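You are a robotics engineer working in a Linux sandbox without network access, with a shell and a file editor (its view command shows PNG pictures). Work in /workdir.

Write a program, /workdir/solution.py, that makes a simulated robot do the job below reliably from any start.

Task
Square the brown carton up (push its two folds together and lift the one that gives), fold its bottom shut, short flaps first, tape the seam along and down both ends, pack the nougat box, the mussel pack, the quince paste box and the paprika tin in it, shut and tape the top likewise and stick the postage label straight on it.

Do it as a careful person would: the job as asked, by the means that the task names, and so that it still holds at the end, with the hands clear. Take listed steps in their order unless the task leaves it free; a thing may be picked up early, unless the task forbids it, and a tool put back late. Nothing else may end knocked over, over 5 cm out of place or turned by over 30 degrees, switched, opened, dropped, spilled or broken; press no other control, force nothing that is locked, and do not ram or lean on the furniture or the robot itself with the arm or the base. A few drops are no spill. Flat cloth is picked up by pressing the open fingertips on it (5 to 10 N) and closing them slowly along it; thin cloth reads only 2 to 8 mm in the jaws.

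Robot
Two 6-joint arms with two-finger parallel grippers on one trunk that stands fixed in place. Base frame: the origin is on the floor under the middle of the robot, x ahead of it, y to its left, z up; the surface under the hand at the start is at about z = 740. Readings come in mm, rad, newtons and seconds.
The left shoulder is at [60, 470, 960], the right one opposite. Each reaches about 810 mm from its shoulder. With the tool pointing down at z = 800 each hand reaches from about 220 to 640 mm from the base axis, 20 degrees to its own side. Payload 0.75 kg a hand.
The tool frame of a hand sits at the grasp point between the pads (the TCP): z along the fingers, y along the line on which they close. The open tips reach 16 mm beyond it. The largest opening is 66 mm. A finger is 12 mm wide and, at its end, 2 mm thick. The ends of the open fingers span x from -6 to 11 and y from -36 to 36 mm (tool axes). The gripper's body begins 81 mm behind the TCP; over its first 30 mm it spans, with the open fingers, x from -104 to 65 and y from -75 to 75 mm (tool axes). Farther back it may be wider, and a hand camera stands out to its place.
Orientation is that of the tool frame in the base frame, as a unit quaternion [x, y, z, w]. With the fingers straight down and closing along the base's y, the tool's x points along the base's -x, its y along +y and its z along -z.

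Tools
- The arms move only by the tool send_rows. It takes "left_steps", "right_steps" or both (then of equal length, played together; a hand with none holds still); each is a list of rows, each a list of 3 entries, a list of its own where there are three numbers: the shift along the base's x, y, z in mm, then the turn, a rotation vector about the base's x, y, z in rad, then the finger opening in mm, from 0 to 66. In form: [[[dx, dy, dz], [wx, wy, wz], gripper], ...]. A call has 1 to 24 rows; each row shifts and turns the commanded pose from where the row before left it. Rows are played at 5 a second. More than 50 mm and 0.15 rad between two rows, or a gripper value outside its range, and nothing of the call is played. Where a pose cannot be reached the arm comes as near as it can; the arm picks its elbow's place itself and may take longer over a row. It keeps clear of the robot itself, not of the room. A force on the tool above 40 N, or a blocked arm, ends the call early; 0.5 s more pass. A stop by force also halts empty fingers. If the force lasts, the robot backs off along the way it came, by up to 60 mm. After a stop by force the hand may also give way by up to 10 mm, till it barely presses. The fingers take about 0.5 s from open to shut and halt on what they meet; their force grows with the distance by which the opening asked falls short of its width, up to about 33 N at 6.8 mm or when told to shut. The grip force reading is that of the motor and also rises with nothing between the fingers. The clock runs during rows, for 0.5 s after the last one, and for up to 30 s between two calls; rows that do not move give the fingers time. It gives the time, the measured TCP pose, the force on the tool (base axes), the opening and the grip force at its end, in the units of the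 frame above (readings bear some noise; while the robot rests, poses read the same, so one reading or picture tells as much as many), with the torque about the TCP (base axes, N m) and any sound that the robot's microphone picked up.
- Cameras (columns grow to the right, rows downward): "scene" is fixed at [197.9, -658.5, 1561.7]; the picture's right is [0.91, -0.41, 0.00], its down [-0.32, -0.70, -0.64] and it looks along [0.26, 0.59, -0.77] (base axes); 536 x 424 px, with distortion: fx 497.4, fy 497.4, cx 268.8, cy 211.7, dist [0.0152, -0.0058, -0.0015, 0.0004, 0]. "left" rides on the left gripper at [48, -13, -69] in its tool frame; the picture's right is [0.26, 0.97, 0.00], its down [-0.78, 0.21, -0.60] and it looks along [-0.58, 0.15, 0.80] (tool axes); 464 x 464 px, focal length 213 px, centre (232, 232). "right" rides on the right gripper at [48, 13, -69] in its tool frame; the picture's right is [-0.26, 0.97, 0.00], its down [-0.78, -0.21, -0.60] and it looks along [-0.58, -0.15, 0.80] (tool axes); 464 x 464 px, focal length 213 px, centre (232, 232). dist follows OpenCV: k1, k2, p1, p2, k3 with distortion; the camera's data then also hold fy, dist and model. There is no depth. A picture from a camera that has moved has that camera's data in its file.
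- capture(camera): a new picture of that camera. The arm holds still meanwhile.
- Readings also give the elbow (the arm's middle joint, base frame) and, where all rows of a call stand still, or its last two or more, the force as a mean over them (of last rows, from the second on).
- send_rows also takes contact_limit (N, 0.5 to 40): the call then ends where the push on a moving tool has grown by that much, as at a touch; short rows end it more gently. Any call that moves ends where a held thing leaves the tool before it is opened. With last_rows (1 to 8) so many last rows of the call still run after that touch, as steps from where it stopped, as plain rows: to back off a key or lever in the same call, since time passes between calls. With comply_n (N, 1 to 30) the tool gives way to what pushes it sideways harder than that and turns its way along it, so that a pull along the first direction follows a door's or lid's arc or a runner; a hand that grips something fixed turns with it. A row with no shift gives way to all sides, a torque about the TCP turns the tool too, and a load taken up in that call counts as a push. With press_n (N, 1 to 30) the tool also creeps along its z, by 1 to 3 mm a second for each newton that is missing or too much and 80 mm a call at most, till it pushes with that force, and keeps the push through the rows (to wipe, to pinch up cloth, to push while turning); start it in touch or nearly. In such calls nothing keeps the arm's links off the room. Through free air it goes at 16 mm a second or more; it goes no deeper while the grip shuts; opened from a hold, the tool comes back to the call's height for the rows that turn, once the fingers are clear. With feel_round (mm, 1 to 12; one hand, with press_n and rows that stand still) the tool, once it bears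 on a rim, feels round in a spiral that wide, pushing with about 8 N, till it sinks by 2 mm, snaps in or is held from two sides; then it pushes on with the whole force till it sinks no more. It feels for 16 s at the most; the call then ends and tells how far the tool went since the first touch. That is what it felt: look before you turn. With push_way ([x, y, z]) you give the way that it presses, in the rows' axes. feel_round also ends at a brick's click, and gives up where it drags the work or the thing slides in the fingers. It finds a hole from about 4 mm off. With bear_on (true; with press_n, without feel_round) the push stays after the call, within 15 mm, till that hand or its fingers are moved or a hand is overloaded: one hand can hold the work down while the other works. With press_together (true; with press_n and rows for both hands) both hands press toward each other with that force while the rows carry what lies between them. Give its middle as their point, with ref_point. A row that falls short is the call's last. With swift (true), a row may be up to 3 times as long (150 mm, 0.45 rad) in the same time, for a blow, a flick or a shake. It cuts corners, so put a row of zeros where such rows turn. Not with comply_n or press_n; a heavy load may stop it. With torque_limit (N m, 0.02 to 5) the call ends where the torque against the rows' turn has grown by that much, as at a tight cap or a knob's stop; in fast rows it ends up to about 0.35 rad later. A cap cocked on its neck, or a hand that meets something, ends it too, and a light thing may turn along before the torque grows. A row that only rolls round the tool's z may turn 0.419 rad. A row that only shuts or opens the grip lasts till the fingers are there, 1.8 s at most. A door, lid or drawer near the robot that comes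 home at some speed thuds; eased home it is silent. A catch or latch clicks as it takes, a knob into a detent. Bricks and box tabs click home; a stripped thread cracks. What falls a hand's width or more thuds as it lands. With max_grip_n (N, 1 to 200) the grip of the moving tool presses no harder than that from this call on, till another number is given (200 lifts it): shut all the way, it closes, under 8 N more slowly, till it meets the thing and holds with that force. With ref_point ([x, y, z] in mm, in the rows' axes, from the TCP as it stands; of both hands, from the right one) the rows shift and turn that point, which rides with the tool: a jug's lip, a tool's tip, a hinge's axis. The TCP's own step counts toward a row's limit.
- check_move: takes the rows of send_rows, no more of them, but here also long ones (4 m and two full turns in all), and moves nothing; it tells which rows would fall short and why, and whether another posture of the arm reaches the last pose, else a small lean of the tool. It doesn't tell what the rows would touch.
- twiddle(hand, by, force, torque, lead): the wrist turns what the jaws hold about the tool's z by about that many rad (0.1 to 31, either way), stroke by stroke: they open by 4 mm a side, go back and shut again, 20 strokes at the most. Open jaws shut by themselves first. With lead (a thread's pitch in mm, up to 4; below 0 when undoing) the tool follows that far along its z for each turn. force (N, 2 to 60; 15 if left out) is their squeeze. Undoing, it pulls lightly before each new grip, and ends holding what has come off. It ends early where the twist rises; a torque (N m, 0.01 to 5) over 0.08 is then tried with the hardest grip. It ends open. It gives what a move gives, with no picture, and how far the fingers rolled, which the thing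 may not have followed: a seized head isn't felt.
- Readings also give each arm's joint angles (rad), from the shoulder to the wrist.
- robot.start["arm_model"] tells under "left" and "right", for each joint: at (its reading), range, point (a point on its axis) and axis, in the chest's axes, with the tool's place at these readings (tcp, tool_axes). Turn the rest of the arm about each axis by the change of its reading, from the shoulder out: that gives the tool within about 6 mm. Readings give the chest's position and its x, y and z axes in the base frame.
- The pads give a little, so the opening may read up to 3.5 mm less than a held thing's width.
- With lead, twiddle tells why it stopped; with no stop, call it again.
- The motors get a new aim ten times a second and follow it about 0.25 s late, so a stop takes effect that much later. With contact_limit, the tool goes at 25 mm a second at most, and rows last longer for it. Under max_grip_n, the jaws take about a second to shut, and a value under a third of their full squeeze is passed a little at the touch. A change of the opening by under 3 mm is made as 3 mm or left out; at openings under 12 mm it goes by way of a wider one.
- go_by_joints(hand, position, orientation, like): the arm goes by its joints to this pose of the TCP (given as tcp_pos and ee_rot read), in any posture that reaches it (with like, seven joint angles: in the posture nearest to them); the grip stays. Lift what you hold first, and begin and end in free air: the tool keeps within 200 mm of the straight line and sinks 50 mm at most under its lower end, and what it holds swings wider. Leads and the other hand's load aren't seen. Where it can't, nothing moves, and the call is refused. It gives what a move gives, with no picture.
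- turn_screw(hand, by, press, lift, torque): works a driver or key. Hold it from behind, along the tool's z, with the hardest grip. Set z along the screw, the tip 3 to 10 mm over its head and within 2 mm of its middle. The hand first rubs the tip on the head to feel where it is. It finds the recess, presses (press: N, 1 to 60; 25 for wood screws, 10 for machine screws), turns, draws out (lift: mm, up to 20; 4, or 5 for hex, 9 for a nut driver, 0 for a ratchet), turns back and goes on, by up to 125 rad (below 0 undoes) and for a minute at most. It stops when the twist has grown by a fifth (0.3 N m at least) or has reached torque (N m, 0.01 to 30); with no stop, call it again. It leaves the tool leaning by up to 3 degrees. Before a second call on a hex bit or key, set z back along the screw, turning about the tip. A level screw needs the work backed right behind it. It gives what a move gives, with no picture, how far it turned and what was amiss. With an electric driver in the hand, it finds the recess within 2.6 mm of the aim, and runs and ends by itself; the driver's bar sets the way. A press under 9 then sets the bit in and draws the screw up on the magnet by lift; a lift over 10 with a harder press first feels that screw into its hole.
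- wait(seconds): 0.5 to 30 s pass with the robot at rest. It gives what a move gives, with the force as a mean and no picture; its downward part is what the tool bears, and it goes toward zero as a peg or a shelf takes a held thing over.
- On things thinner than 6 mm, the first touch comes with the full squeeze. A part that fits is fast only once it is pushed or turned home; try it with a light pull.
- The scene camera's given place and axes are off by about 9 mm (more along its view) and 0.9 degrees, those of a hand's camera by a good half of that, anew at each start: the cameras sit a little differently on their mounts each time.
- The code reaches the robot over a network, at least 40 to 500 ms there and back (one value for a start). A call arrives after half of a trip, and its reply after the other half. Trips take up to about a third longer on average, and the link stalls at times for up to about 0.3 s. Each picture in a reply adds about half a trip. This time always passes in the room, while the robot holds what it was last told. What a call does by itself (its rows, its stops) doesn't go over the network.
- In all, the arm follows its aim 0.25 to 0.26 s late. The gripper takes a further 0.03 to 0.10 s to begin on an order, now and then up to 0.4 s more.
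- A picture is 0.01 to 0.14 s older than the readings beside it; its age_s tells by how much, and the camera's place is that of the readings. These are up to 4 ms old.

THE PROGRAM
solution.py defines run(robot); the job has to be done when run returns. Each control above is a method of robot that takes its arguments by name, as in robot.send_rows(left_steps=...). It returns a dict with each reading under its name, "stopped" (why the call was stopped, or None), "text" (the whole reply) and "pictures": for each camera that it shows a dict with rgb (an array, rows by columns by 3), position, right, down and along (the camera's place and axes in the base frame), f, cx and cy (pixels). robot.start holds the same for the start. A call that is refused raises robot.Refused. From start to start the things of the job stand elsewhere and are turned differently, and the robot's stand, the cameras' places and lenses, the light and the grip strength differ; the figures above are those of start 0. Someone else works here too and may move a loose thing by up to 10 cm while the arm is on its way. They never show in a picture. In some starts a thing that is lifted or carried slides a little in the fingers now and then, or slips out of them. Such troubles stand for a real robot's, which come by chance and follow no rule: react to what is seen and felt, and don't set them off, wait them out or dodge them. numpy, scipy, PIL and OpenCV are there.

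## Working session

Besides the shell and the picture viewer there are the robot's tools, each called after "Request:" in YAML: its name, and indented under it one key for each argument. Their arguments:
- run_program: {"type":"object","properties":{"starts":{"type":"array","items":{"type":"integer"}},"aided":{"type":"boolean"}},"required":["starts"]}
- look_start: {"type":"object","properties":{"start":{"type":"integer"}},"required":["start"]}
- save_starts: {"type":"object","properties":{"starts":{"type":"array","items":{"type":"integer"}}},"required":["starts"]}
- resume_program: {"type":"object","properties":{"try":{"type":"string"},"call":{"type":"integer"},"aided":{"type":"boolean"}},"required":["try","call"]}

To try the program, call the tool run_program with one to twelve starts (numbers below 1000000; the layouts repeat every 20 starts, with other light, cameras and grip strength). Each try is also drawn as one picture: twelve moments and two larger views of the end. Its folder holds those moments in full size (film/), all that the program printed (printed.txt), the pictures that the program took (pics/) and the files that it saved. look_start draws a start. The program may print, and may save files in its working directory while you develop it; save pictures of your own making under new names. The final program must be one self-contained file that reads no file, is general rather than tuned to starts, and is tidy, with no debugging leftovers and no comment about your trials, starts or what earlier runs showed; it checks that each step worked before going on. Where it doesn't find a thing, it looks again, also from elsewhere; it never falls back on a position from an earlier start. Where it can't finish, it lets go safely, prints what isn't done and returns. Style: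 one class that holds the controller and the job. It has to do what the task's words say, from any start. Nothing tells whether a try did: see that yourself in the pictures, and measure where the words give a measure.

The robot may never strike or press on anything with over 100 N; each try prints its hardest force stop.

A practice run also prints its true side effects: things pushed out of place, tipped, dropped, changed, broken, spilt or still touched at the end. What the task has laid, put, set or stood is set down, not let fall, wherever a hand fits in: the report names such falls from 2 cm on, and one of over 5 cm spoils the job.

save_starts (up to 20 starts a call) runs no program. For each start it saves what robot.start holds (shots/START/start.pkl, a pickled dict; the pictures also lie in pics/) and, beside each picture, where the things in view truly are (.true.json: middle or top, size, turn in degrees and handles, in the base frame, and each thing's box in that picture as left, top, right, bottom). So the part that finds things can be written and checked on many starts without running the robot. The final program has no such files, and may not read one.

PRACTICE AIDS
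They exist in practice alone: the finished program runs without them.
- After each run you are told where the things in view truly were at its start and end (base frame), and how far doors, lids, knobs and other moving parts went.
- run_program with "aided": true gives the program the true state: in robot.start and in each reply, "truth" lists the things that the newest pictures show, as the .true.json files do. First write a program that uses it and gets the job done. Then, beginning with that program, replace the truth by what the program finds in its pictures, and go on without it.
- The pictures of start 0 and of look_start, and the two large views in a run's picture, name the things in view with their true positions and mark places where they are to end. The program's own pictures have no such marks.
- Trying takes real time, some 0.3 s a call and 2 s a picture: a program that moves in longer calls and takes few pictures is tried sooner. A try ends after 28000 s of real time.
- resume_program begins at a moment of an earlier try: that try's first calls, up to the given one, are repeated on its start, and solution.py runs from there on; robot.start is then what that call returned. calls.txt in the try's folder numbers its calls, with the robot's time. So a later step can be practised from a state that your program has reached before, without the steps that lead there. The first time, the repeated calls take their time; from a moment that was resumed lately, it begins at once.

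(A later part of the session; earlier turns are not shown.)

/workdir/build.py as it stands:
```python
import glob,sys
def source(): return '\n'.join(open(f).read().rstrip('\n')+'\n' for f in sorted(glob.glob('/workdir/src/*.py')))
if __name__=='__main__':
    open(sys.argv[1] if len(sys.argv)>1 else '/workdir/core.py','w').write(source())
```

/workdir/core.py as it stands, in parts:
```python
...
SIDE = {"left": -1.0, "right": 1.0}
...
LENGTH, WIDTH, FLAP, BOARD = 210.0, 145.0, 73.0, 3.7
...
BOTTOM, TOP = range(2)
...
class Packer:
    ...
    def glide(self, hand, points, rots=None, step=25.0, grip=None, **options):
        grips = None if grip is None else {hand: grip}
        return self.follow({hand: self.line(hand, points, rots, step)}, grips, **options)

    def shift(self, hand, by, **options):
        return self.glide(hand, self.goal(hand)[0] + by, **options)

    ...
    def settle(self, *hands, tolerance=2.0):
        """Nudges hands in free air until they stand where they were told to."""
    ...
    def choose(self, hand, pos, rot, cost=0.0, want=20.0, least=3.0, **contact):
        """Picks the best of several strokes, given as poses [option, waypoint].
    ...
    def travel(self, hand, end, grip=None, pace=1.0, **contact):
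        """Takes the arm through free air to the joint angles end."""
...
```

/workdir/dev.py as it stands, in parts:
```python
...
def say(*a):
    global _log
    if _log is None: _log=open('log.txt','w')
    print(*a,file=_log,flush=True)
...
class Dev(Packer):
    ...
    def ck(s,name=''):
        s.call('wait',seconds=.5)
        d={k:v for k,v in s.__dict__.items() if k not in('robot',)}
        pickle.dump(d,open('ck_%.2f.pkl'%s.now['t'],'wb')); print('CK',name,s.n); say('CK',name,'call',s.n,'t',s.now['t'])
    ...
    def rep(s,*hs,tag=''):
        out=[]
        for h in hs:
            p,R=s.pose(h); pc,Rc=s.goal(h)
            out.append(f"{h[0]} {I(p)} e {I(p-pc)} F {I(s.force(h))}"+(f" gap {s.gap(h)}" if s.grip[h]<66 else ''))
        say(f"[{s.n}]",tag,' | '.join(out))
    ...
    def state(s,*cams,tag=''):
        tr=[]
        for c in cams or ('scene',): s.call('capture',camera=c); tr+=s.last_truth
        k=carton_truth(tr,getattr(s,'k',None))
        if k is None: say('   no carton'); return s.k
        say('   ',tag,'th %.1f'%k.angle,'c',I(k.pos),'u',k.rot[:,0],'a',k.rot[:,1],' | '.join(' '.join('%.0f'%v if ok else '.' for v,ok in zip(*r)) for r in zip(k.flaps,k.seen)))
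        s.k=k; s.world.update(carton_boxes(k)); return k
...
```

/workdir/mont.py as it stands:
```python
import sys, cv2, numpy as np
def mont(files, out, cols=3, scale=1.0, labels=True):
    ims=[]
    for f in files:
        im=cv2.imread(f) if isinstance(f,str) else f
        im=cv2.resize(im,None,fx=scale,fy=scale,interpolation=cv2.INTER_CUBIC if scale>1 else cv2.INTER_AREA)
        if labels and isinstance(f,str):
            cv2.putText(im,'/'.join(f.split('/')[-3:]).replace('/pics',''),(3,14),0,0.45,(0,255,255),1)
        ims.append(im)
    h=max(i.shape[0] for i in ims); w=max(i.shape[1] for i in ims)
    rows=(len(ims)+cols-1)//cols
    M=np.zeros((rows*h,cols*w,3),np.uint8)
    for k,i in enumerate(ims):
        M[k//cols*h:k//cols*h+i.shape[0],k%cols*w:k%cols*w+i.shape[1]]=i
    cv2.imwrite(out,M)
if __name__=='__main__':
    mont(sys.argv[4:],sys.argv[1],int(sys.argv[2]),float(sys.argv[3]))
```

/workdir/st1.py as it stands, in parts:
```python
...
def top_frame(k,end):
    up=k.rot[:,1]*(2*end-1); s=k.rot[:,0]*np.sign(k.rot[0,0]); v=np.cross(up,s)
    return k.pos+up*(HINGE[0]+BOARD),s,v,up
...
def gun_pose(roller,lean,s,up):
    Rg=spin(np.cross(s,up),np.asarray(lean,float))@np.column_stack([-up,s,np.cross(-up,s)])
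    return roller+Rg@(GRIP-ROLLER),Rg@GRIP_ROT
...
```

```bash
cd /workdir && cat st1.py fake.py last.sh solution.py
```

```text
def square(d):
    d.world6(); k=d.state(); u=unit(k.rot[:,0]*[1,1,0]); d.verbose=False
    for h in SIDE: d.by_joints(h,inverse(h,vec(350,-200*SIDE[h],1000),frame(-Z,x=-X)))
    c0=k.pos*[1,1,0]+753*Z; c1=vec(405,-165,753)
    ps=lambda s,f: c0+(c1-c0)*f+s*(spin(Z,-90-12*f)@X)
    S={}
    for h,s in (('left',-110),('right',70)):
        t,az,ro=grid([5,20,35,45],np.arange(0,360,30),np.arange(0,360,45))
        R=(frame(tilted(t,az),x=-X)@spin(Z,ro))[:,None]; P=np.array([ps(s,0)+50*Z,ps(s,0),ps(s,1)])-R@TIP
        b=S[h]=d.choose(h,P,R,cost=t/20,opening=0,touch=('table','carton'))
        d.travel(h,b.q[0],grip=0)
    d.settle(*SIDE)
    d.together({h:(b.pos[1]-6*Z,b.rot[1]) for h,b in S.items()},5)
    d.together({h:(b.pos[2]-6*Z,b.rot[1]) for h,b in S.items()},8)
    d.together({h:(b.pos[2]+60*Z,b.rot[1]) for h,b in S.items()},4)
    k=d.state(); u=unit(k.rot[:,0]*[1,1,0]); A=(k.pos-u*177.5)*[1,1,0]+740*Z; C=A+355*u
    def side(h,p,t):
        w=u*-SIDE[h]; R=frame(w*np.sin(np.radians(t))-Z*np.cos(np.radians(t)),x=-w); return p-R@vec(-6,0,16),R
    L=lambda p,t=27:side('left',p,t); R=lambda p,t=30:side('right',p,t)
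    for h,(p,r) in (('left',L(A-14*u+45*Z)),('right',R(C+10*u+45*Z))):
        b=d.choose(h,p[None,None],r,least=-50); d.travel(h,b.q[0],grip=66)
    d.settle(*SIDE); d.verbose=True
    d.together({'left':L(A-14*u+0*Z),'right':R(C+10*u+9*Z)},6); d.settle('right',tolerance=.8)
    A=A-12*u; C=C-12*u
    d.glide('right',*R(C-14*u+9*Z),step=5)
    def arc(th,push,move,drop=0,r=145): th=np.radians(th); c=vec(210+r*np.cos(th),r*np.sin(th)); c*=1-push/norm(c); return A+u*(move+c[0])+Z*(c[1]+4-drop)
    d.glide('right',*R(arc(9,20,0)),step=5)
    d.glide('right',*R(arc(14,28,0)),step=4); d.state()
    for th,push,move,tl,tr,drop in ((28,18,0,27,28,0),(42,10,10,32,25,0),(55,6,30,38,22,2),(70,4,55,44,20,12),(85,2,70,50,20,22),(102,0,75,55,20,22)):
        d.together({'left':L(A+u*move+(12*np.sin(np.radians(tl))+2)*Z,tl),'right':R(arc(th,push,move,drop),tr)},5)
    d.state()
    for th,drop in ((85,25),(70,25),(50,20)):
        d.together({'left':L(A+u*72+12*Z,52),'right':R(arc(th,0,75,drop),20)},6); d.state()
    d.together({'left':L(A+u*10+100*Z,45),'right':R(arc(50,-25,75)+60*Z,20)},5); d.state()
    d.ck('open')
def moved(k,R,about_pt,shift=0):
    return changed(k,pos=about_pt+R@(k.pos-about_pt)+shift,rot=R@k.rot)
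def pinch_options(k,end,index,offs,gammas,betas,depth=8):
    f=flap(k,end,index); o,g,b,fl=grid(offs,gammas,betas,[0,180])
    z0=-f.way*np.cos(np.radians(g))[:,None]+f.along*np.sin(np.radians(g))[:,None]
    R=spin(f.along,b)@frame(z0,y=f.out)@spin(Z,fl)
    P=f.hinge+(spin(f.along,b)@(f.way*(FLAP-depth)+f.out*BOARD/2))+o[:,None]*f.along
    return P,R,o,g,b
def stand(d):
    k=d.state(); d.verbose=False
    d.travel('left',inverse('left',vec(380,150,1050),frame(tilted(20,-60),x=-X)))
    f=flap(k,BOTTOM,BACK); u=k.rot[:,0]
    P,R,o,g,b=pinch_options(k,BOTTOM,BACK,[-60,-40,-20,0],[-15,0,15,30,45,60],[0,10,20,30,40])
    # carton path
    target=k.pos*[1,1,0]+vec(0,40,0); target[0]=400
    def at(phi,lift):
        kk=moved(k,spin(-u,phi),k.pos); pts=np.array([flap(kk,TOP,i).hinge+FLAP*flap(kk,TOP,i).way for i in (FRONT,BACK)])
        e=pts[0]; kk.pos=kk.pos+(TABLE+lift-e[2])*Z; return kk,e-kk.pos*0
    kend,_=at(90,0); kend.pos[:2]=target[:2]; fe=flap(kend,TOP,FRONT); edge=fe.hinge+FLAP*fe.way
    path=[]
    for phi in (0,15,30,45,60,70,80,90):
        kk=moved(kend,spin(-u,phi-90),edge); w=max(1-phi/60,0); k0=moved(kend,spin(-u,-90),edge)
        kk.pos=kk.pos+(k.pos-k0.pos)*w+Z*(12 if 0<phi<60 else 0); path.append(kk)
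    p0=f.hinge+f.way*(FLAP-8)+f.out*2+o[:,None]*f.along; PP=[p0-50*R[...,2],p0];RR=[R,R]
    for kk in path:
        T=kk.rot@k.rot.T; ff=flap(kk,BOTTOM,BACK); un=spin(ff.along,-b*min(1,len(PP)/4-.5))
        p=(P-k.pos)@T.T+kk.pos; PP.append(ff.hinge+np.einsum('nij,nj->ni',un,p-ff.hinge)); RR.append(un@T@R)
    PP=np.stack(PP,1);RR=np.stack(RR,1)
    best=d.choose('right',PP,RR,cost=np.abs(b)/20+np.abs(g)/40,opening=45,ignore=('carton',),least=10)
    i=best.index; say('opt',o[i],g[i],b[i],best.room,best.score,best.q[[0,1,-1]])
    d.travel('right',best.q[0],grip=55); d.settle('right'); d.verbose=True
    d.glide('right',best.pos[1],best.rot[1]); d.set_grip('right',0); d.state()
    for j0,j in ((2,4),(5,6),(7,8),(9,9)):
        d.glide('right',best.pos[j0:j+1],best.rot[j0:j+1]); d.state(); say('   want',I(path[j-2].pos),path[j-2].rot[:,1])
    d.ck('stood')
def overbend(d):
    k=d.state(); d.verbose=False
    P,R,o,g,b=pinch_options(k,BOTTOM,FRONT,[-70,-50,-30,-10,10],[0,20,35,50,60],[0],depth=10)
    f0=flap(k,BOTTOM,FRONT); b0=flap(k,BOTTOM,BACK)
    def shear(th):
        kk=changed(k,angle=th); return flap(kk,BOTTOM,FRONT).hinge-f0.hinge, flap(kk,BOTTOM,BACK).hinge-b0.hinge
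    PP=np.stack([P-50*R[...,2],P],1)
    best=d.choose('left',PP,R[:,None],cost=np.abs(g)/40,opening=30,touch=('carton flap 00',),least=3); i=best.index
    say('opt',o[i],g[i],best.room,best.q)
    d.travel('left',best.q[0],grip=30); d.settle('left'); d.verbose=True
    d.glide('left',best.pos[1]); d.set_grip('left',0); d.state()
    G={h:d.goal(h) for h in SIDE}
    def go(t0,t1):
        ths=np.linspace(t0,t1,int(abs(t1-t0)/5)+2)[1:]; S=np.array([shear(t) for t in ths])
        d.follow({h:d.solve(h,G[h][0]+S[:,j],np.broadcast_to(G[h][1],(len(ths),3,3))) for j,h in enumerate(SIDE)})
    go(k.angle,90); d.state(); d.ck('90')
    last=90
    for top in (110,125,135):
        go(last,top); d.state(); go(top,top-35); last=top-35
        d.set_grip('left',40); d.state(tag='free'); d.call('wait',seconds=5); kk=d.state(tag='5s'); d.set_grip('left',0)
    d.ck('bent')
def overbend2(d):
    k=d.state(); f=flap(k,BOTTOM,BACK); d.set_grip('right',14); p,R=d.goal('right'); d.glide('right',p-72*f.along,spin(f.out,50*np.sign(np.cross(f.out,R[:,2])@f.along))@R); d.set_grip('right',0)
    k=d.state(); G=d.goal('right'); u=k.rot[:,0]; say(G)
    def off(th): kk=changed(k,angle=th); return flap(kk,BOTTOM,BACK).hinge-flap(kk,BOTTOM,FRONT).hinge
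    def go(t0,t1):
        ths=np.linspace(t0,t1,int(abs(t1-t0)/5)+2)[1:]; S=np.array([off(t)-off(k.angle) for t in ths])
        q=d.solve('right',G[0]+S,np.broadcast_to(G[1],(len(ths),3,3))); say('room',d.clearance('right',q,ignore=('carton',)).min()); d.follow({'right':q})
    last=k.angle
    for top in (108,120,130):
        go(last,top); d.state(); go(top,top-32); last=top-32
        d.set_grip('left',50); d.state(tag='free'); d.call('wait',seconds=5); kk=d.state(tag='5s'); d.set_grip('left',0)
    d.ck('bent')
def standing(pos,yaw,angle,up=-1,flaps=None):
    u=spin(Z,yaw)@X
    return Record(pos=np.array(pos,float),rot=np.column_stack([u,up*Z,np.cross(u,up*Z)]),angle=angle,flaps=np.zeros((2,4)) if flaps is None else flaps)
def carry(k,G,kk):
    T=kk.rot@k.rot.T; return wall(kk,BACK).middle+T@(G[0]-wall(k,BACK).middle),T@G[1]
def overbend3(d):
    if hasattr(d.robot,'check_move'):
      for h,way in (('left',vec(.5,-.85,0)),('left',vec(.9,-.3,-.3))):
        p,R=d.sent[h]; w0=p-HAND*R[:,2]-shoulder(h); rows=[np.round(unit(way)*572-w0,1)]+[np.round(unit(way)*3,2)]*12
        r=d.robot.check_move(left_steps=[[x.tolist(),[0,0,0],66] for x in rows]); say(r['text'][:400])
    k=d.state(); f=flap(k,BOTTOM,BACK); d.set_grip('right',14); p,R=d.goal('right'); d.glide('right',p-40*f.along,spin(f.out,40*np.sign(np.cross(f.out,R[:,2])@f.along))@R); d.set_grip('right',0)
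    k=d.state(); G=d.goal('right'); d.verbose=False
    T=vec(390,-30,890)
    def at(th,gap=0):
        yaw=-90-np.degrees(np.arctan2(145*np.sin(np.radians(th)),210+145*np.cos(np.radians(th))))
        kk=standing((0,0,k.pos[2]),yaw,th); w=wall(kk,LEFT); c=w.middle+w.along*47+w.out*(BOARD+gap); kk.pos[:2]+=(T-c)[:2]; return kk
    def go(t0,t1,gap=0):
        ths=np.linspace(t0,t1,int(abs(t1-t0)/6)+2); ps=[carry(k,G,at(t,gap*(i==len(ths)-1))) for i,t in enumerate(ths)]
        d.glide('right',np.array([p for p,_ in ps]),np.array([r for _,r in ps]))
    d.travel('left',inverse('left',vec(380,150,1000),frame(tilted(55,-90),x=Z)),grip=0,ignore=('carton',))
    d.glide('right',*carry(k,G,at(40,20))); d.state()
    R=frame(tilted(62,-95),x=Z); d.glide('left',T-R@TIP,R); d.settle('left'); d.verbose=True
    last=40
    for top in (115,128,140,150):
        go(last,top); kk=d.state(); d.rep('left'); go(top,top-58); last=top-58; kk=d.state(tag='free')
        if kk.angle>86: break
    d.ck('bent')
def overbend4(d):
    k=d.state(); G=d.goal('right'); d.verbose=False
    p0,R0=d.goal('left')
    def at(th):
        kk=changed(k,angle=th); kk.pos=kk.pos+(wall(k,BACK).middle-wall(kk,BACK).middle); return kk
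    def back(): d.glide('left',p0+vec(15,45,10))
    back(); d.state(tag='free')
    A0=wall(k,LEFT); A0=A0.middle+72.5*A0.along
    for top in (145,):
        d.glide('left',p0)
        ps=[]
        for th in np.linspace(90,top+8,10):
            yaw=-90-np.degrees(np.arctan2(145*np.sin(np.radians(th)),210+145*np.cos(np.radians(th))))
            kk=standing((0,0,k.pos[2]),yaw+5,th); w=wall(kk,LEFT); kk.pos[:2]+=(A0-w.middle-72.5*w.along)[:2]; ps.append(carry(k,G,kk))
        P,R=np.array([p for p,_ in ps]),np.array([r for _,r in ps])
        d.glide('right',P,R); d.state(); d.rep(*SIDE); d.glide('right',P[::-1],R[::-1]); back(); kk=d.state(tag='free')
    d.ck('bent')
    d.glide('left',p0+vec(15,90,90)); d.glide('right',*carry(kk,d.goal('right'),standing((380,-150,kk.pos[2]),-90,kk.angle))); kk=d.state() if d.now['t']!=d.robot.start['t'] else standing((380,-150,862),-90,90)
    def tip(a,r,i=LEFT): f=flap(kk,BOTTOM,i,a); return f.hinge+r*f.way+(BOARD+3)*f.out
    w=wall(kk,LEFT); last=-15
    R=frame(tilted(38,-90),x=Z); d.travel('left',inverse('left',tip(-15,45)-R@TIP,R),ignore=('carton',))
    for top in (60,90,115):
        d.glide('left',[tip(a,45)-R@TIP for a in np.linspace(last,top,8)]); d.state(); d.rep(*SIDE); last=top-65
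        d.glide('left',[tip(a,45)-R@TIP for a in np.linspace(top,last,6)]); d.state(tag='free'); d.rep(*SIDE)
def tip_pose(point,normal,R,gap=0):
    corners=np.array([(x,y*(gap/2+2),0) for x in (-6,7) for y in (-1,1)])
    return point-R@TIP+normal*np.max(-(normal@R)@corners.T,-1)[...,None]
def fold_plan(d,h,k,end,i,angles,r=50,side=0,tilts=(0,10,20,30,45,55),opening=0):
    f=flap(k,end,i,0); az0=heading(-f.out)
    t,az,ro=grid(tilts,az0+np.array([-60,-30,0,30,60]),np.arange(0,360,45))
    R=frame(tilted(t,az),x=f.out)@spin(Z,ro); P=[]
    for a in angles:
        f=flap(k,end,i,a); P.append(tip_pose(f.hinge+r*f.way+BOARD*f.out+side*f.along,f.out,R))
    P=np.stack(P,1); P=np.concatenate([P[:,:1]+40*Z,P],1)
    b=d.choose(h,P,R[:,None],cost=np.abs(t-25)/20+np.abs(az-az0)/60,opening=opening,ignore=(f'carton flap {end}{i}','arm'),touch=('carton wall',),want=12,least=0)
    say(h,'fold',t[b.index],az[b.index]-az0,ro[b.index],'room %.0f'%b.room); return b
def shorts(d):
    k=d.state(); d.verbose=False; p,R=d.goal('left'); d.glide('left',p+vec(15,90,90))
    yaw=heading(k.rot[:,0]); d.glide('right',*carry(k,d.goal('right'),standing((390,-130,k.pos[2]-2),-100,k.angle)))
    d.set_grip('right',30); p,R=d.goal('right'); d.glide('right',p-60*R[:,2]); k=d.state() if d.now['t']!=d.robot.start['t'] else standing((390,-130,862),-100,62)
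    d.ck('free')
    sq=changed(k,angle=90); d.world.update(carton_boxes(sq)); A=[-45,-20,0,20,40,60,75,90,105]
    B={h:fold_plan(d,h,sq,BOTTOM,i,A) for h,i in (('left',LEFT),('right',RIGHT))}; d.world.update(carton_boxes(k))
    for h in SIDE: d.travel(h,B[h].q[0],grip=0)
    d.verbose=True
    def go(js): d.follow({h:d.line(h,B[h].pos[js],step=12) for h in SIDE}); d.state()
    for js in ([1,2,3],[4],[5],[6],[7,8]): go(js)
    d.ck('shorts')
    for js in ([9],[8,7],[6,5],[4,3]): go(js)
    d.ck('released')
def short1(d):
    d.n=89; k=d.state(); d.verbose=False; p,R=d.goal('left'); d.glide('left',p+vec(15,90,90)); d.sync()
    G=d.pose('right'); kk=standing((390,-130,k.pos[2]-4),-100,k.angle); d.glide('right',*carry(k,G,kk)); d.settle('right')
    k=d.state() if d.now['t']!=d.robot.start['t'] else kk
    d.ck('held')
    sq=changed(k,angle=90); sq.pos=sq.pos+wall(k,BACK).middle-wall(sq,BACK).middle; d.world.update(carton_boxes(sq)); A=[-45,-20,0,15,30,45,60,75,90,105]
    B=fold_plan(d,'left',sq,BOTTOM,LEFT,A,r=55,side=-38); d.world.update(carton_boxes(k))
    d.travel('left',B.q[0],grip=0); d.settle('left')
    d.verbose=True
    def go(js): d.glide('left',B.pos[js],step=12); d.state()
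    for js in ([1,2,3],[4],[5],[6],[7],[8,9]): go(js)
    d.ck('short')
    for js in ([10],[9,8],[7,6],[5,4,3]): go(js)
    d.ck('released')
def pinch_fold(d,h,k,end,i,top=48,deep=(90,),depth=16):
    f=flap(k,end,i,0); axis=np.cross(f.way,-f.out)
    o,g,fl=grid([-20,0,20],[-30,-15,0,15,30],[0,180])
    R0=frame(-f.way*np.cos(np.radians(g))[:,None]+f.along*np.sin(np.radians(g))[:,None],y=f.out)@spin(Z,fl)
    p0=f.way*(FLAP-depth)+f.out*BOARD/2+o[:,None]*f.along
    A=np.arange(0,top+1,12.); P=[f.hinge+p0-45*R0[...,2]]+[f.hinge+p0@spin(axis,a).T for a in A]; R=[R0]+[spin(axis,a)@R0 for a in A]
    b=d.choose(h,np.stack(P,1),np.stack(R,1),cost=np.abs(g)/30+np.abs(o)/30,opening=20,ignore=(f'carton flap {end}{i}',),want=12,least=0)
    say('pinch',o[b.index],g[b.index],fl[b.index],'room %.0f'%b.room); return b,axis
def short2(d):
    d.n=96; k=d.state(); d.verbose=False
    d.travel('left',inverse('left',vec(330,250,1000),frame(tilted(20,-50),x=-X)),ignore=('carton',))
    kk=standing((0,0,k.pos[2]),-153,k.angle); kk.pos[:2]+=(vec(290,-140,0)-wall(kk,RIGHT).middle)[:2]; d.glide('right',*carry(k,d.goal('right'),kk))
    d.set_grip('right',30); p,R=d.goal('right'); d.glide('right',p-70*R[:,2]); k=d.state() if d.now['t']!=d.robot.start['t'] else kk; d.ck('free')
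    d.world.update(carton_boxes(changed(k,angle=k.angle)))
    sq=changed(k,angle=90,rot=spin(k.rot[:,1],90-k.angle)@k.rot); sq.pos=sq.pos+wall(k,RIGHT).middle-wall(sq,RIGHT).middle
    say(wall(k,RIGHT).out,wall(sq,RIGHT).out); d.world.update(carton_boxes(sq))
    b,axis=pinch_fold(d,'right',sq,BOTTOM,RIGHT); d.world.update(carton_boxes(k))
    d.travel('right',b.q[0],grip=30); d.settle('right'); d.verbose=True
    d.glide('right',b.pos[1]); d.set_grip('right',0); d.state(); d.ck('pinched')
    for j in range(2,6): d.glide('right',b.pos[j],b.rot[j]); d.state()
    d.ck('48')
    p,R=d.goal('right'); f=flap(sq,BOTTOM,RIGHT,48); s=np.sign(R[:,1]@f.out)
    for a,lean,gap,r in ((52,40,22,44),(58,25,44,46),(65,5,66,48),(78,-5,66,50),(90,-5,66,50),(105,-5,66,50),(80,-5,66,50),(55,-5,66,50),(20,-5,66,50)):
        f=flap(sq,BOTTOM,RIGHT,a); Rr=spin(axis,lean-48)@R; t=f.hinge+r*f.way+BOARD*f.out+((p-f.hinge)@f.along)*f.along
        d.glide('right',t-Rr@vec(0,s*gap/2,16),Rr,grip=gap,step=8)
        if a>=65 or a==55 or a==20: d.state()
    d.shift('right',vec(0,-40,80)); d.state(); d.ck('one')
def fold(d,h,k,end,i,to=90,top=50,depth=12,stay=False,watch=False):
    a0=k.flaps[end,i]; f=flap(k,end,i); f0=flap(k,end,i,0); axis=np.cross(f.way,-f.out)
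< truncated lines 224-232 >
...ans(to))+BOARD; Rr=spin(axis,-back)@R[5]
        P.append(tip-f0.out*(x-x0)+f0.way*(z1-z0)*part-Rr@TIP-sg*Rr[...,1]*gap/2); R.append(Rr)
    b=d.choose(h,np.stack(P,1),np.stack(R,1),cost=np.abs(g)/30+np.abs(o)/40,opening=20,ignore=(f'carton flap {end}{i}',),touch=('carton wall',),want=12,least=-25)
    say('pinch',o[b.index],g[b.index],fl[b.index],'room %.0f'%b.room); d.verbose=False
    d.travel(h,b.q[0],grip=30); d.settle(h); d.verbose=True
    d.glide(h,b.pos[1]); d.set_grip(h,0)
    d.glide(h,b.pos[2:6],b.rot[2:6]); d.state()
    for j,gap in ((6,14),(7,30),(8,48)):
        d.glide(h,b.pos[j],b.rot[j],grip=gap,step=5)
        if watch or j==8: d.state()
    if stay: return b
    d.shift(h,60*Z-8*f0.out,step=8); d.verbose=False; d.shift(h,50*Z); return d.state(tag='free')
def short3(d):
    k=d.state(); k=fold(d,'right',k,BOTTOM,RIGHT,to=100,watch=True); d.ck('one')
def st(d,guess=None,**kw):
    k=d.state(**kw)
    if d.now['t']==d.robot.start['t'] and guess is not None: d.k=k=guess; d.world.update(carton_boxes(k))
    return k
def move_by_flap(d,k,xy,yaw,end=BOTTOM,i=BACK):
    P,R,o,g,b=pinch_options(k,end,i,[-40,-20,0,20,40],[-45,-30,-15,0,15,30,45],[0],depth=12)
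    kk=moved(k,spin(Z,wrap(yaw-heading(k.rot[:,0]),360)),k.pos,vec(*xy,k.pos[2])-k.pos); T=kk.rot@k.rot.T; P1=(P-k.pos)@T.T+kk.pos; R1=T@R
    d.verbose=False
    b=d.choose('right',np.stack([P-40*R[...,2],P,P1,P1-40*R1[...,2]],1),np.stack([R,R,R1,R1],1),cost=np.abs(g)/30+np.abs(o)/30,opening=30,ignore=('carton',))
    d.travel('right',b.q[0],grip=30); d.settle('right'); d.glide('right',b.pos[1]); d.set_grip('right',0)
    d.glide('right',[b.pos[1]+6*Z,b.pos[2]+6*Z,b.pos[2]],b.rot[[1,2,2]]); d.set_grip('right',30); d.glide('right',b.pos[3]); return st(d,kk)
def short3(d):
    k=d.state(); k=move_by_flap(d,k,(380,-150),180); d.ck('placed'); k=fold(d,'right',k,BOTTOM,RIGHT,to=100,watch=True); d.ck('one')
    k=fold(d,'right',k,BOTTOM,LEFT,to=120,watch=True); d.ck('two')
def sweep_plan(d,h,k,end,i,to=100,a0=None,s=22,sides=(-15,0,15),least=-8):
    a0=k.flaps[end,i] if a0 is None else a0; f0=flap(k,end,i,0); axis=np.cross(f0.way,-f0.out)
    o,g,ro,t=grid(sides,[-30,-15,0,15,30],[0,90,180,270],[42])
    base=frame(-f0.way*np.cos(np.radians(g))[:,None]+f0.along*np.sin(np.radians(g))[:,None],y=f0.out)@spin(Z,ro)
    P,R=[],[]
    half=np.where(ro%180==0,2+s*.37,7+s*.42)[:,None]; tiph=np.where(ro%180==0,2,7)[:,None]
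    for a,dz,do in ((a0,45,6),(a0,10,6),(max(a0+10,12),-8,0),(max(a0+20,30),-8,0),(48,-6,0),(60,-4,0)):
        f=flap(k,end,i,a); Rr=spin(axis,t)@base; n=spin(axis,t)@f0.out
        E=f.hinge+FLAP*f.way+BOARD*f.out+o[:,None]*f.along+dz*f0.way+do*f0.out
        P.append(E+n*half-Rr[...,2]*(16-s)); R.append(Rr)
    for a,tt in ((70,30),(80,15),(90,5),(to,0)):
        f=flap(k,end,i,a); Rr=spin(axis,tt)@base
        E=f.hinge+(FLAP-s)*f.way+BOARD*f.out+o[:,None]*f.along-3*f0.way
        P.append(E+(spin(axis,tt)@f0.out)*tiph-Rr[...,2]*16); R.append(Rr)
    P.append(flap(k,end,i,75).hinge+50*-f0.out+o[:,None]*f0.along+f0.way*40-Rr[...,2]*16);R.append(Rr)
    P.append(P[-1]+50*f0.way);R.append(Rr)
    b=d.choose(h,np.stack(P,1),np.stack(R,1),cost=np.abs(g)/20+np.abs(o)/30,opening=0,ignore=(f'carton flap {end}{i}',),touch=('carton wall',),want=12,least=least)
    say('sweep',o[b.index],g[b.index],ro[b.index],'room %.0f'%b.room); return b
def sweep(d,h,k,end,i,to=100,watch=True,**kw):
    b=sweep_plan(d,h,k,end,i,to,**kw); d.verbose=False
    d.travel(h,b.q[0],grip=0); d.glide(h,b.pos[1]); d.settle(h); d.verbose=True
    for js in ([2],[3],[4,5],[6,7],[8,9]):
        d.glide(h,b.pos[js],b.rot[js],step=8)
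        if watch: d.state()
    d.verbose=False; d.glide(h,b.pos[10:],b.rot[10:],step=12); return d.state(tag='free')
def short4(d):
    k=d.state(); k=sweep(d,'right',k,BOTTOM,RIGHT,to=100); d.ck('one')
    k=sweep(d,'right',k,BOTTOM,LEFT,to=125); d.ck('two')
def long1(d):
    k=d.state(); k=sweep(d,'right',k,BOTTOM,FRONT,to=94,least=-15); d.ck('three')
def sweep_plan(d,h,k,end,i,to=100,a0=None,s=22,sides=(-15,0,15),least=-8):
    sg=np.sign(to); a0=sg*(k.flaps[end,i] if a0 is None else a0); to=abs(to)
    def fl(a): f=flap(k,end,i,sg*a); f.face=f.hinge+BOARD*f.out*(sg>0); f.out=f.out*sg; return f
    f0=fl(0); axis=np.cross(f0.way,-f0.out)
    o,g,ro,t=grid(sides,[-30,-15,0,15,30],[0,90,180,270],[42])
    base=frame(-f0.way*np.cos(np.radians(g))[:,None]+f0.along*np.sin(np.radians(g))[:,None],y=f0.out)@spin(Z,ro)
    P,R=[],[]
    half=np.where(ro%180==0,2+s*.37,7+s*.42)[:,None]; tiph=np.where(ro%180==0,2,7)[:,None]
    for a,dz,do in ((a0,45,6),(a0,10,6),(max(a0+10,12),-8,0),(max(a0+20,30),-8,0),(max(a0+25,48),-6,0),(max(a0+25,60),-4,0)):
        f=fl(a); Rr=spin(axis,t)@base; n=spin(axis,t)@f0.out
        E=f.face+FLAP*f.way+o[:,None]*f.along+dz*f0.way+do*f0.out
        P.append(E+n*half-Rr[...,2]*(16-s)); R.append(Rr)
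    for a,tt in ((75,30),(90,15),((90+to)/2,5),(to,0)):
        f=fl(a); Rr=spin(axis,tt)@base
        E=f.face+(FLAP-s)*f.way+o[:,None]*f.along-3*f0.way
        P.append(E+(spin(axis,tt)@f0.out)*tiph*(a<120)-Rr[...,2]*16); R.append(Rr)
    P.append(f0.hinge+50*-f0.out+o[:,None]*f0.along+f0.way*40-Rr[...,2]*16);R.append(Rr)
    P.append(P[-1]+50*f0.way);R.append(Rr)
    b=d.choose(h,np.stack(P,1),np.stack(R,1),cost=np.abs(g)/20+np.abs(o)/30,opening=0,ignore=(f'carton flap {end}{i}',),touch=('carton wall',),want=12,least=least)
    say('sweep',o[b.index],g[b.index],ro[b.index],'room %.0f'%b.room); return b
def hold(d,k,end,tilt=58,inside=72,roll=1):
    f=flap(k,end,BACK,0); z=-f.way*np.cos(np.radians(tilt))-f.out*np.sin(np.radians(tilt)); R=frame(z,x=-roll*f.way)
    tip=f.hinge-inside*f.out; p=tip_pose(tip,f.way,R,66)
    b=d.choose('right',np.array([[p+100*f.way,p]]),R,ignore=('carton',)); say(b.q,b.room)
    d.verbose=False; d.travel('right',b.q[0],grip=66); d.glide('right',p+60*f.way); d.settle('right'); d.verbose=True
    for dz in (40,20,0,-10): d.glide('right',p+dz*f.way,step=8); d.state('scene','right')
def long2(d):
    k=d.state(); k=sweep(d,'right',k,BOTTOM,RIGHT,to=150,watch=False,least=-20); k=sweep(d,'right',k,BOTTOM,BACK,to=-125,least=-15); d.ck('out')
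    hold(d,k,BOTTOM); d.ck('hold')
def crease(d,h,k,end,i,deep=42):
    f0=flap(k,end,i,0); axis=np.cross(f0.way,-f0.out)
    o,t,ro=grid([-15,0,15],[0,-10],[0,180]); R=spin(axis,t)@frame(-f0.way,y=f0.out)@spin(Z,ro); sg=(R[...,1]@f0.out)[:,None]
    P=[]
    for x,z,gap in ((52,70,66),(52,25,66),(54,0,66),(52,-25,66),(46,-deep,58),(30,-deep,40),(10,-deep,14)):
        P.append(f0.hinge+o[:,None]*f0.along-x*f0.out+z*f0.way-R@TIP+sg*R[...,1]*gap/2)
    b=d.choose(h,np.stack(P,1),R[:,None],cost=np.abs(o)/30+np.abs(t)/20,opening=40,ignore=(f'carton flap {end}{i}','carton wall'),want=12,least=-10)
    say('crease',o[b.index],t[b.index],ro[b.index],'room %.0f'%b.room); d.verbose=False
    d.travel(h,b.q[0],grip=66); d.glide(h,b.pos[1]); d.settle(h); d.verbose=True
    d.glide(h,b.pos[2:4],step=10); d.state()
    for j,gap in ((4,58),(5,40),(6,14)): d.glide(h,b.pos[j],grip=gap,step=5); say(d.now[h+'_grasp_force']); d.state()
    d.call('wait',seconds=3); d.verbose=False; d.glide(h,b.pos[3],grip=66,step=10); d.glide(h,b.pos[0]); return d.state(tag='free')
def long3(d):
    k=d.state(); k=crease(d,'right',k,BOTTOM,LEFT); d.call('wait',seconds=10); k=d.state(); d.ck('creased')
def long4(d):
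    k=d.state(); h='right'; end,i=BOTTOM,RIGHT
    f0=flap(k,end,i,0); axis=np.cross(f0.way,-f0.out)
    o,t,ro=grid([-15,0,15],[0,-10],[0,180]); R=spin(axis,t)@frame(-f0.way,y=f0.out)@spin(Z,ro); sg=(R[...,1]@f0.out)[:,None]
    at=lambda x,z,gap: f0.hinge+o[:,None]*f0.along-x*f0.out+z*f0.way-R@TIP+sg*R[...,1]*gap/2
    b=d.choose(h,np.stack([at(45,70,66),at(52,0,66),at(40,-42,50)],1),R[:,None],cost=np.abs(o)/30+np.abs(t)/20,opening=40,ignore=(f'carton flap {end}{i}','carton wall'),want=12,least=-10); j=b.index
    d.verbose=False; d.travel(h,b.q[0],grip=66); d.settle(h); d.glide(h,[at(45,30,66)[j],at(52,15,66)[j]],step=8)
    for x,z,gap,hold in ((52,-10,66,0),(52,-10,66,30),(52,-30,66,0),(52,-30,66,30),(44,-42,56,0),(44,-42,56,10)):
        d.glide(h,at(x,z,gap)[j],step=12,grip=gap)
        if hold: d.call('wait',seconds=hold)
        d.state(tag=f'hold {hold}'); d.glide(h,at(52,45,66)[j],grip=66); k=d.state(tag='free')
        if k.flaps[end,i]>80: break
    d.glide(h,at(52,90,66)[j]); d.ck('creased')
def long1(d):
    k=d.state(); d.sync(); k=sweep(d,'right',k,BOTTOM,FRONT,to=100,least=-15); d.ck('three')
def crease(d,h,k,end,i,to=152,s=22,r=46,watch=False):
    a0=k.flaps[end,i]; f0=flap(k,end,i,0); axis=np.cross(f0.way,-f0.out)
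    o,g,g2,ro=grid([-15,0,15],[-20,0,20],[-30,-15,0,15,30],[0,180])
    base=lambda g:frame(-f0.way*np.cos(np.radians(g))[:,None]+f0.along*np.sin(np.radians(g))[:,None],y=f0.out)@spin(Z,ro)
    P,R,G=[],[],[]
    def add(point,t,gap,lean,back=0):
        Rr=spin(axis,t)@base(lean); n=spin(axis,t)@f0.out
        P.append(point+o[:,None]*f0.along+n*(gap/2+back*.37+2*(back>0))-Rr[...,2]*(16-back)); R.append(Rr); G.append(gap)
    for a,dz,do in ((a0,45,6),(a0,10,6),(max(a0+10,12),-8,0),(max(a0+20,30),-8,0),(max(a0+25,48),-6,0),(max(a0+25,60),-4,0)):
        f=flap(k,end,i,a); add(f.hinge+BOARD*f.out+FLAP*f.way+dz*f0.way+do*f0.out,42,66,g,s)
    for a,t,w,clear in ((75,28,0,30),(90,10,.3,30),(105,-8,.7,30),(122,-20,1,12),(137,-25,1,3),(to,-25,1,0)):
        f=flap(k,end,i,a); p=f.hinge+BOARD*f.out+(r+4*(a<100))*f.way
        add(p-3*f0.way*(a<110),t,min(66,((f0.hinge-p)@f0.out+BOARD+clear)/np.cos(np.radians(t))),g+(g2-g)*w)
    add(f0.hinge-40*f0.out-5*f0.way,-15,66,g2); add(f0.hinge-40*f0.out+25*f0.way,-8,66,g2); add(f0.hinge-40*f0.out+85*f0.way,-8,66,g2)
    b=d.choose(h,np.stack(P,1),np.stack(R,1),cost=np.abs(g)/20+np.abs(g2)/20+np.abs(o)/30,opening=55,ignore=(f'carton flap {end}{i}',),touch=('carton wall',),want=14,least=-5)
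    say('crease',o[b.index],g[b.index],g2[b.index],ro[b.index],'room %.0f'%b.room,I(G)); d.verbose=False
    d.travel(h,b.q[0],grip=66); d.glide(h,b.pos[1]); d.settle(h)
    d.glide(h,b.pos[2:9],b.rot[2:9],step=8)
    if watch: d.state()
    for j in (9,10,11): d.glide(h,b.pos[j],b.rot[j],grip=G[j],step=8)
    d.rep(h); d.call('wait',seconds=3); d.state()
    d.glide(h,b.pos[12],b.rot[12],grip=66,step=10); d.glide(h,b.pos[13:],b.rot[13:]); return d.state(tag='free')
def long5(d):
    k=d.state(); k=crease(d,'right',k,BOTTOM,RIGHT,watch=True); k=crease(d,'right',k,BOTTOM,LEFT,watch=True); d.ck('creased')
    k=sweep(d,'right',k,BOTTOM,FRONT,to=115,least=-15); d.ck('three')
    k=sweep(d,'right',k,BOTTOM,BACK,to=115,least=-15); d.ck('four')
def tool_options(tilts,azimuths,rolls=(0,180)):
    t,az,ro=grid(tilts,azimuths,rolls); return frame(tilted(t,az),x=-Z)@spin(Z,ro),t,az,ro
def top_frame(k,end):
    up=k.rot[:,1]*(2*end-1); s=k.rot[:,0]*np.sign(k.rot[0,0]); v=np.cross(up,s)
    return k.pos+up*(HINGE[0]+BOARD),s,v,up
def long_flaps(d,k,end,r=52):
    top,s,v,up=top_frame(k,end); side={'left':FRONT,'right':BACK} if wall(k,FRONT).out@v>0 else {'left':BACK,'right':FRONT}; B={}
    for h,tilts,az in (('left',[45,52,60],heading(-v)+np.array([0,15,30])),('right',[35,45],heading(v)+np.array([-30,-15,0]))):
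        R,t,a,ro=tool_options(tilts,az); P=[]
        for b in (-25,-25,0,15,30,45,60,75,90):
            f=flap(k,end,side[h],b); P.append(tip_pose(f.hinge+r*f.way+BOARD*f.out-4*up*(b==90),f.out,R))
        P[0]=P[0]+50*up
        if h=='left':
            for dz in (15,-10): P.append(tip_pose(top-50*s-18*v+dz*up,up,R))
        B[h]=d.choose(h,np.stack(P,1),R[:,None],cost=np.abs(t-(60 if h=='left' else 40))/10+np.abs(a-heading(v*SIDE[h]))/40,opening=0,ignore=(f'carton flap {end}','arm'),touch=('carton wall',),want=12,least=0)
        say(h,t[B[h].index],a[B[h].index],ro[B[h].index])
    d.verbose=False
    for h in ('right','left'): d.travel(h,B[h].q[0],grip=0)
    go=lambda js,step=10:d.follow({h:d.line(h,B[h].pos[js],step=step) for h in SIDE})
    go([1],25); d.settle(*SIDE); d.verbose=True
    for js in ([2,3,4],[5,6],[7,8]): go(js); d.state()
    d.glide('left',[B['left'].pos[8]+15*up,B['left'].pos[9],B['left'].pos[10]],step=12); d.state()
    d.shift('right',90*up-40*v); d.rep('left'); return d.state('scene','right')
GRIP=vec(-52,-18,-9); GRIP_ROT=frame(tilted(45,0),x=X); ROLLER=vec(141.5,-50.5,0)
def take_gun(d,G=vec(459,-477,777),Rg=np.eye(3)):
    off=vec(0,2,-2,4,-4,6,-6); R=(spin(Z,off)@Rg@GRIP_ROT)[:,None]; P=G+Rg@GRIP; d.verbose=False
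    b=d.choose('right',np.array([[P+vec(-20,0,100),P+vec(-20,0,40),P,P+120*Z]]),R,cost=np.abs(off)/2,opening=66,touch=('gun','red'),least=-20); say('gun yaw',off[b.index])
    d.travel('right',b.q[0],grip=60); d.glide('right',b.pos[1]); d.settle('right'); d.glide('right',b.pos[2],step=10); d.settle('right'); d.set_grip('right',0,rows=4)
    for n in list(d.world):
        if n in('gun roll','gun handle','gun head'): d.world.pop(n)
    d.load['right']=np.vstack([fill(x,20) for x in gun_boxes(-GRIP@GRIP_ROT,GRIP_ROT.T).values()])
    d.verbose=True; d.glide('right',b.pos[3],step=15)
def gun_pose(roller,lean,s,up):
    Rg=spin(np.cross(s,up),np.asarray(lean,float))@np.column_stack([-up,s,np.cross(-up,s)])
    return roller+Rg@(GRIP-ROLLER),Rg@GRIP_ROT
def tape_path(k,end,down=55,wall_push=4,top_push=7,lean=58):
    top,s,v,up=top_frame(k,end); E=LENGTH/2+BOARD; rw,rt=12-wall_push,12-top_push
    W=[(E+22,25,4),(E+26,-down,0),(E+rw,-down,0),(E+rw,0,0),(E+rw*.7,rt*.7,3),(E,rt,6),(0,rt,25),(-E,rt,lean),(-E-rw*.7,rt*.7,lean),(-E-rw,0,lean),(-E-rw,-down,lean)]
    return [gun_pose(top+a*s+z*up,l,s,up) for a,z,l in W],W
def long6(d):
    k=d.state(); k=long_flaps(d,k,BOTTOM); d.ck('shut')
    take_gun(d); d.ck('gun')
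# offline dry run of solution.py from a checkpoint, with an ideal robot
import sys,pickle,glob,numpy as np
exec(open('/workdir/solution.py').read())
ck=sorted(glob.glob('/workdir/runs/%s*/ck_*.pkl'%sys.argv[1]),key=lambda f:float(f.split('ck_')[1][:-4]))[int(sys.argv[2]) if len(sys.argv)>2 else -1]
class Fake:
    class Refused(Exception): pass
    def __init__(s): s.start=pickle.load(open(ck,'rb'))['now']
def call(s,name,**kw):
    s.n+=1; r=dict(s.now); r['stopped']=None
    for h in SIDE:
        p,R=forward(h,s.aim[h]); r[h+'_tcp_pos']=p.tolist(); r[h+'_ee_rot']=Rotation.from_matrix(R).as_quat().tolist(); r[h+'_joint angles']=np.insert(s.aim[h],2,0).tolist()
    s.now=r; return r
Dev.call=call; Dev.state=lambda s,*a,**k:s.k; Dev.ck=lambda s,n='':None
_log=sys.stdout
run(Fake())
#!/bin/bash
# usage: last.sh [cols scale glob]  -> prints log of newest run, montage of its pictures in v/a.png
R=${R:-$(ls -d /workdir/runs/*/ | sort | tail -1)}; echo $R; grep -v '^\[{' $R/log.txt | cut -c1-${W:-170} | tail -${N:-80}
cd $R/pics; F=$(ls ${3:-*.png} | grep -v ^000_ | tail -${M:-12}); [ -n "$F" ] && python3 /workdir/mont.py /workdir/v/a.png ${1:-4} ${2:-0.8} $F
exec(open('/workdir/dev.py').read()); exec(open('/workdir/st1.py').read())
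def run(robot):
    d=Dev(robot,6); long6(d)
```

```bash
cd /workdir; ls runs | tail -8; cat runs/057_start6/log.txt | tail -40
```

```text
050_start6
051_start6
052_start6
053_start6
054_start6
055_start6
056_start6
057_start6
loaded /workdir/runs/056_start6/ck_212.40.pkl
     th 87.3 c 381 -157 861 u [-1.    0.06 -0.  ] a [ 0. -0. -1.] -1 86 -2 90 | . . . -1
left 60 -93.17085248793688 180
right 35 86.82914751206312 0
[183]  l 396 -88 969 e 8 6 4 F -8 16 2 gap 0.0 | r 377 -223 971 e 3 -6 0 F -8 -12 2 gap 0.0
     th 88.2 c 382 -156 861 u [-1.    0.07 -0.  ] a [ 0. -0. -1.] 22 86 21 86 | 1 . 1 .
[185]  l 395 -106 957 e 8 6 8 F -6 17 5 gap 0.0 | r 380 -199 954 e 4 -4 2 F -5 -9 4 gap 0.0
     th 88.7 c 382 -155 861 u [-1.    0.07 -0.  ] a [ 0. -0. -1.] 45 88 53 88 | 1 . 0 .
[187]  l 391 -122 934 e 5 1 12 F -7 12 8 gap 0.0 | r 380 -188 931 e 4 -2 5 F 3 -2 9 gap 0.0
     th 88.7 c 382 -154 861 u [-1.    0.07 -0.  ] a [ 0.  0. -1.] 76 90 87 89 | 2 . -0 .
[189]  l 332 -159 924 e 0 -1 7 F -3 3 6 gap 0.0
     th 92.5 c 374 -154 861 u [-1.    0.07  0.  ] a [-0.  0. -1.] 85 90 89 90 | . -1 0 .
[191]  r 373 -228 1017 e -1 -1 1 F 0 0 -7 gap 0.0
[191]  l 331 -159 922 e 0 -1 6 F -3 5 5 gap 0.0
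     th 92.4 c 374 -155 861 u [-1.    0.07  0.  ] a [-0. -0. -1.] 85 90 88 90 | 2 -1 0 .
CK shut call 194 t 234.0
   tight: gun handle 8 @2 (-45 0 -120); table 13 @2 (-4 -34 15)
gun yaw 2.0
[201]  r 404 -494 882 e -3 1 -6 F 3 -3 -7 gap 21.7
CK gun call 202 t 251.7
```

```bash
cd /workdir && cat > st2.py <<'EOF'
def tape1(d):
    k=d.state(); end=BOTTOM; top,s,v,up=top_frame(k,end); E=LENGTH/2+BOARD
    d.verbose=True; d.shift('left',-8*up,step=4)
    G=lambda a,z,l,side=0:gun_pose(top+a*s+z*up+side*v,l,s,up)
    W=[(E+24,20,8),(E+24,-50,0),(E+10,-50,0),(E+10,0,0),(E,8,8),(20,8,25),(-E,8,58),(-E-10,-50,58),(-E-10,-50,35)]
    P=np.array([G(*w)[0] for w in W]); R=np.array([G(*w)[1] for w in W])
    b=d.choose('right',P[None],R[None],touch=('carton',),ignore=('arm',),least=-30); say(b.q.round(2),b.room)
    d.verbose=False; d.travel('right',b.q[0],pace=.6); d.settle('right'); d.verbose=True
    d.glide('right',*G(E+24,-50,0),step=12); d.settle('right'); d.state('scene','left','right'); d.ck('far')
    for a in (E+14,E+9,E+4):
        d.glide('right',*G(a,-50,0),step=3); d.state('scene'); d.rep(*SIDE)
    d.ck('touch')
EOF
cat > solution.py <<'EOF'
exec(open('/workdir/dev.py').read()); exec(open('/workdir/st1.py').read()); exec(open('/workdir/st2.py').read())
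def run(robot):
    d=Dev(robot,6); tape1(d)
EOF
python3 fake.py 057 -1
```

```text
loaded /workdir/runs/057_start6/ck_251.70.pkl
[203]  l 331 -158 909 e 0 0 0 F -0 1 7 gap 0.0
   no optionTraceback (most recent call last):
  File "/workdir/fake.py", line 15, in <module>
    run(Fake())
    ~~~^^^^^^^^
  File "<string>", line 3, in run
  File "<string>", line 7, in tape1
AttributeError: 'NoneType' object has no attribute 'q'
```

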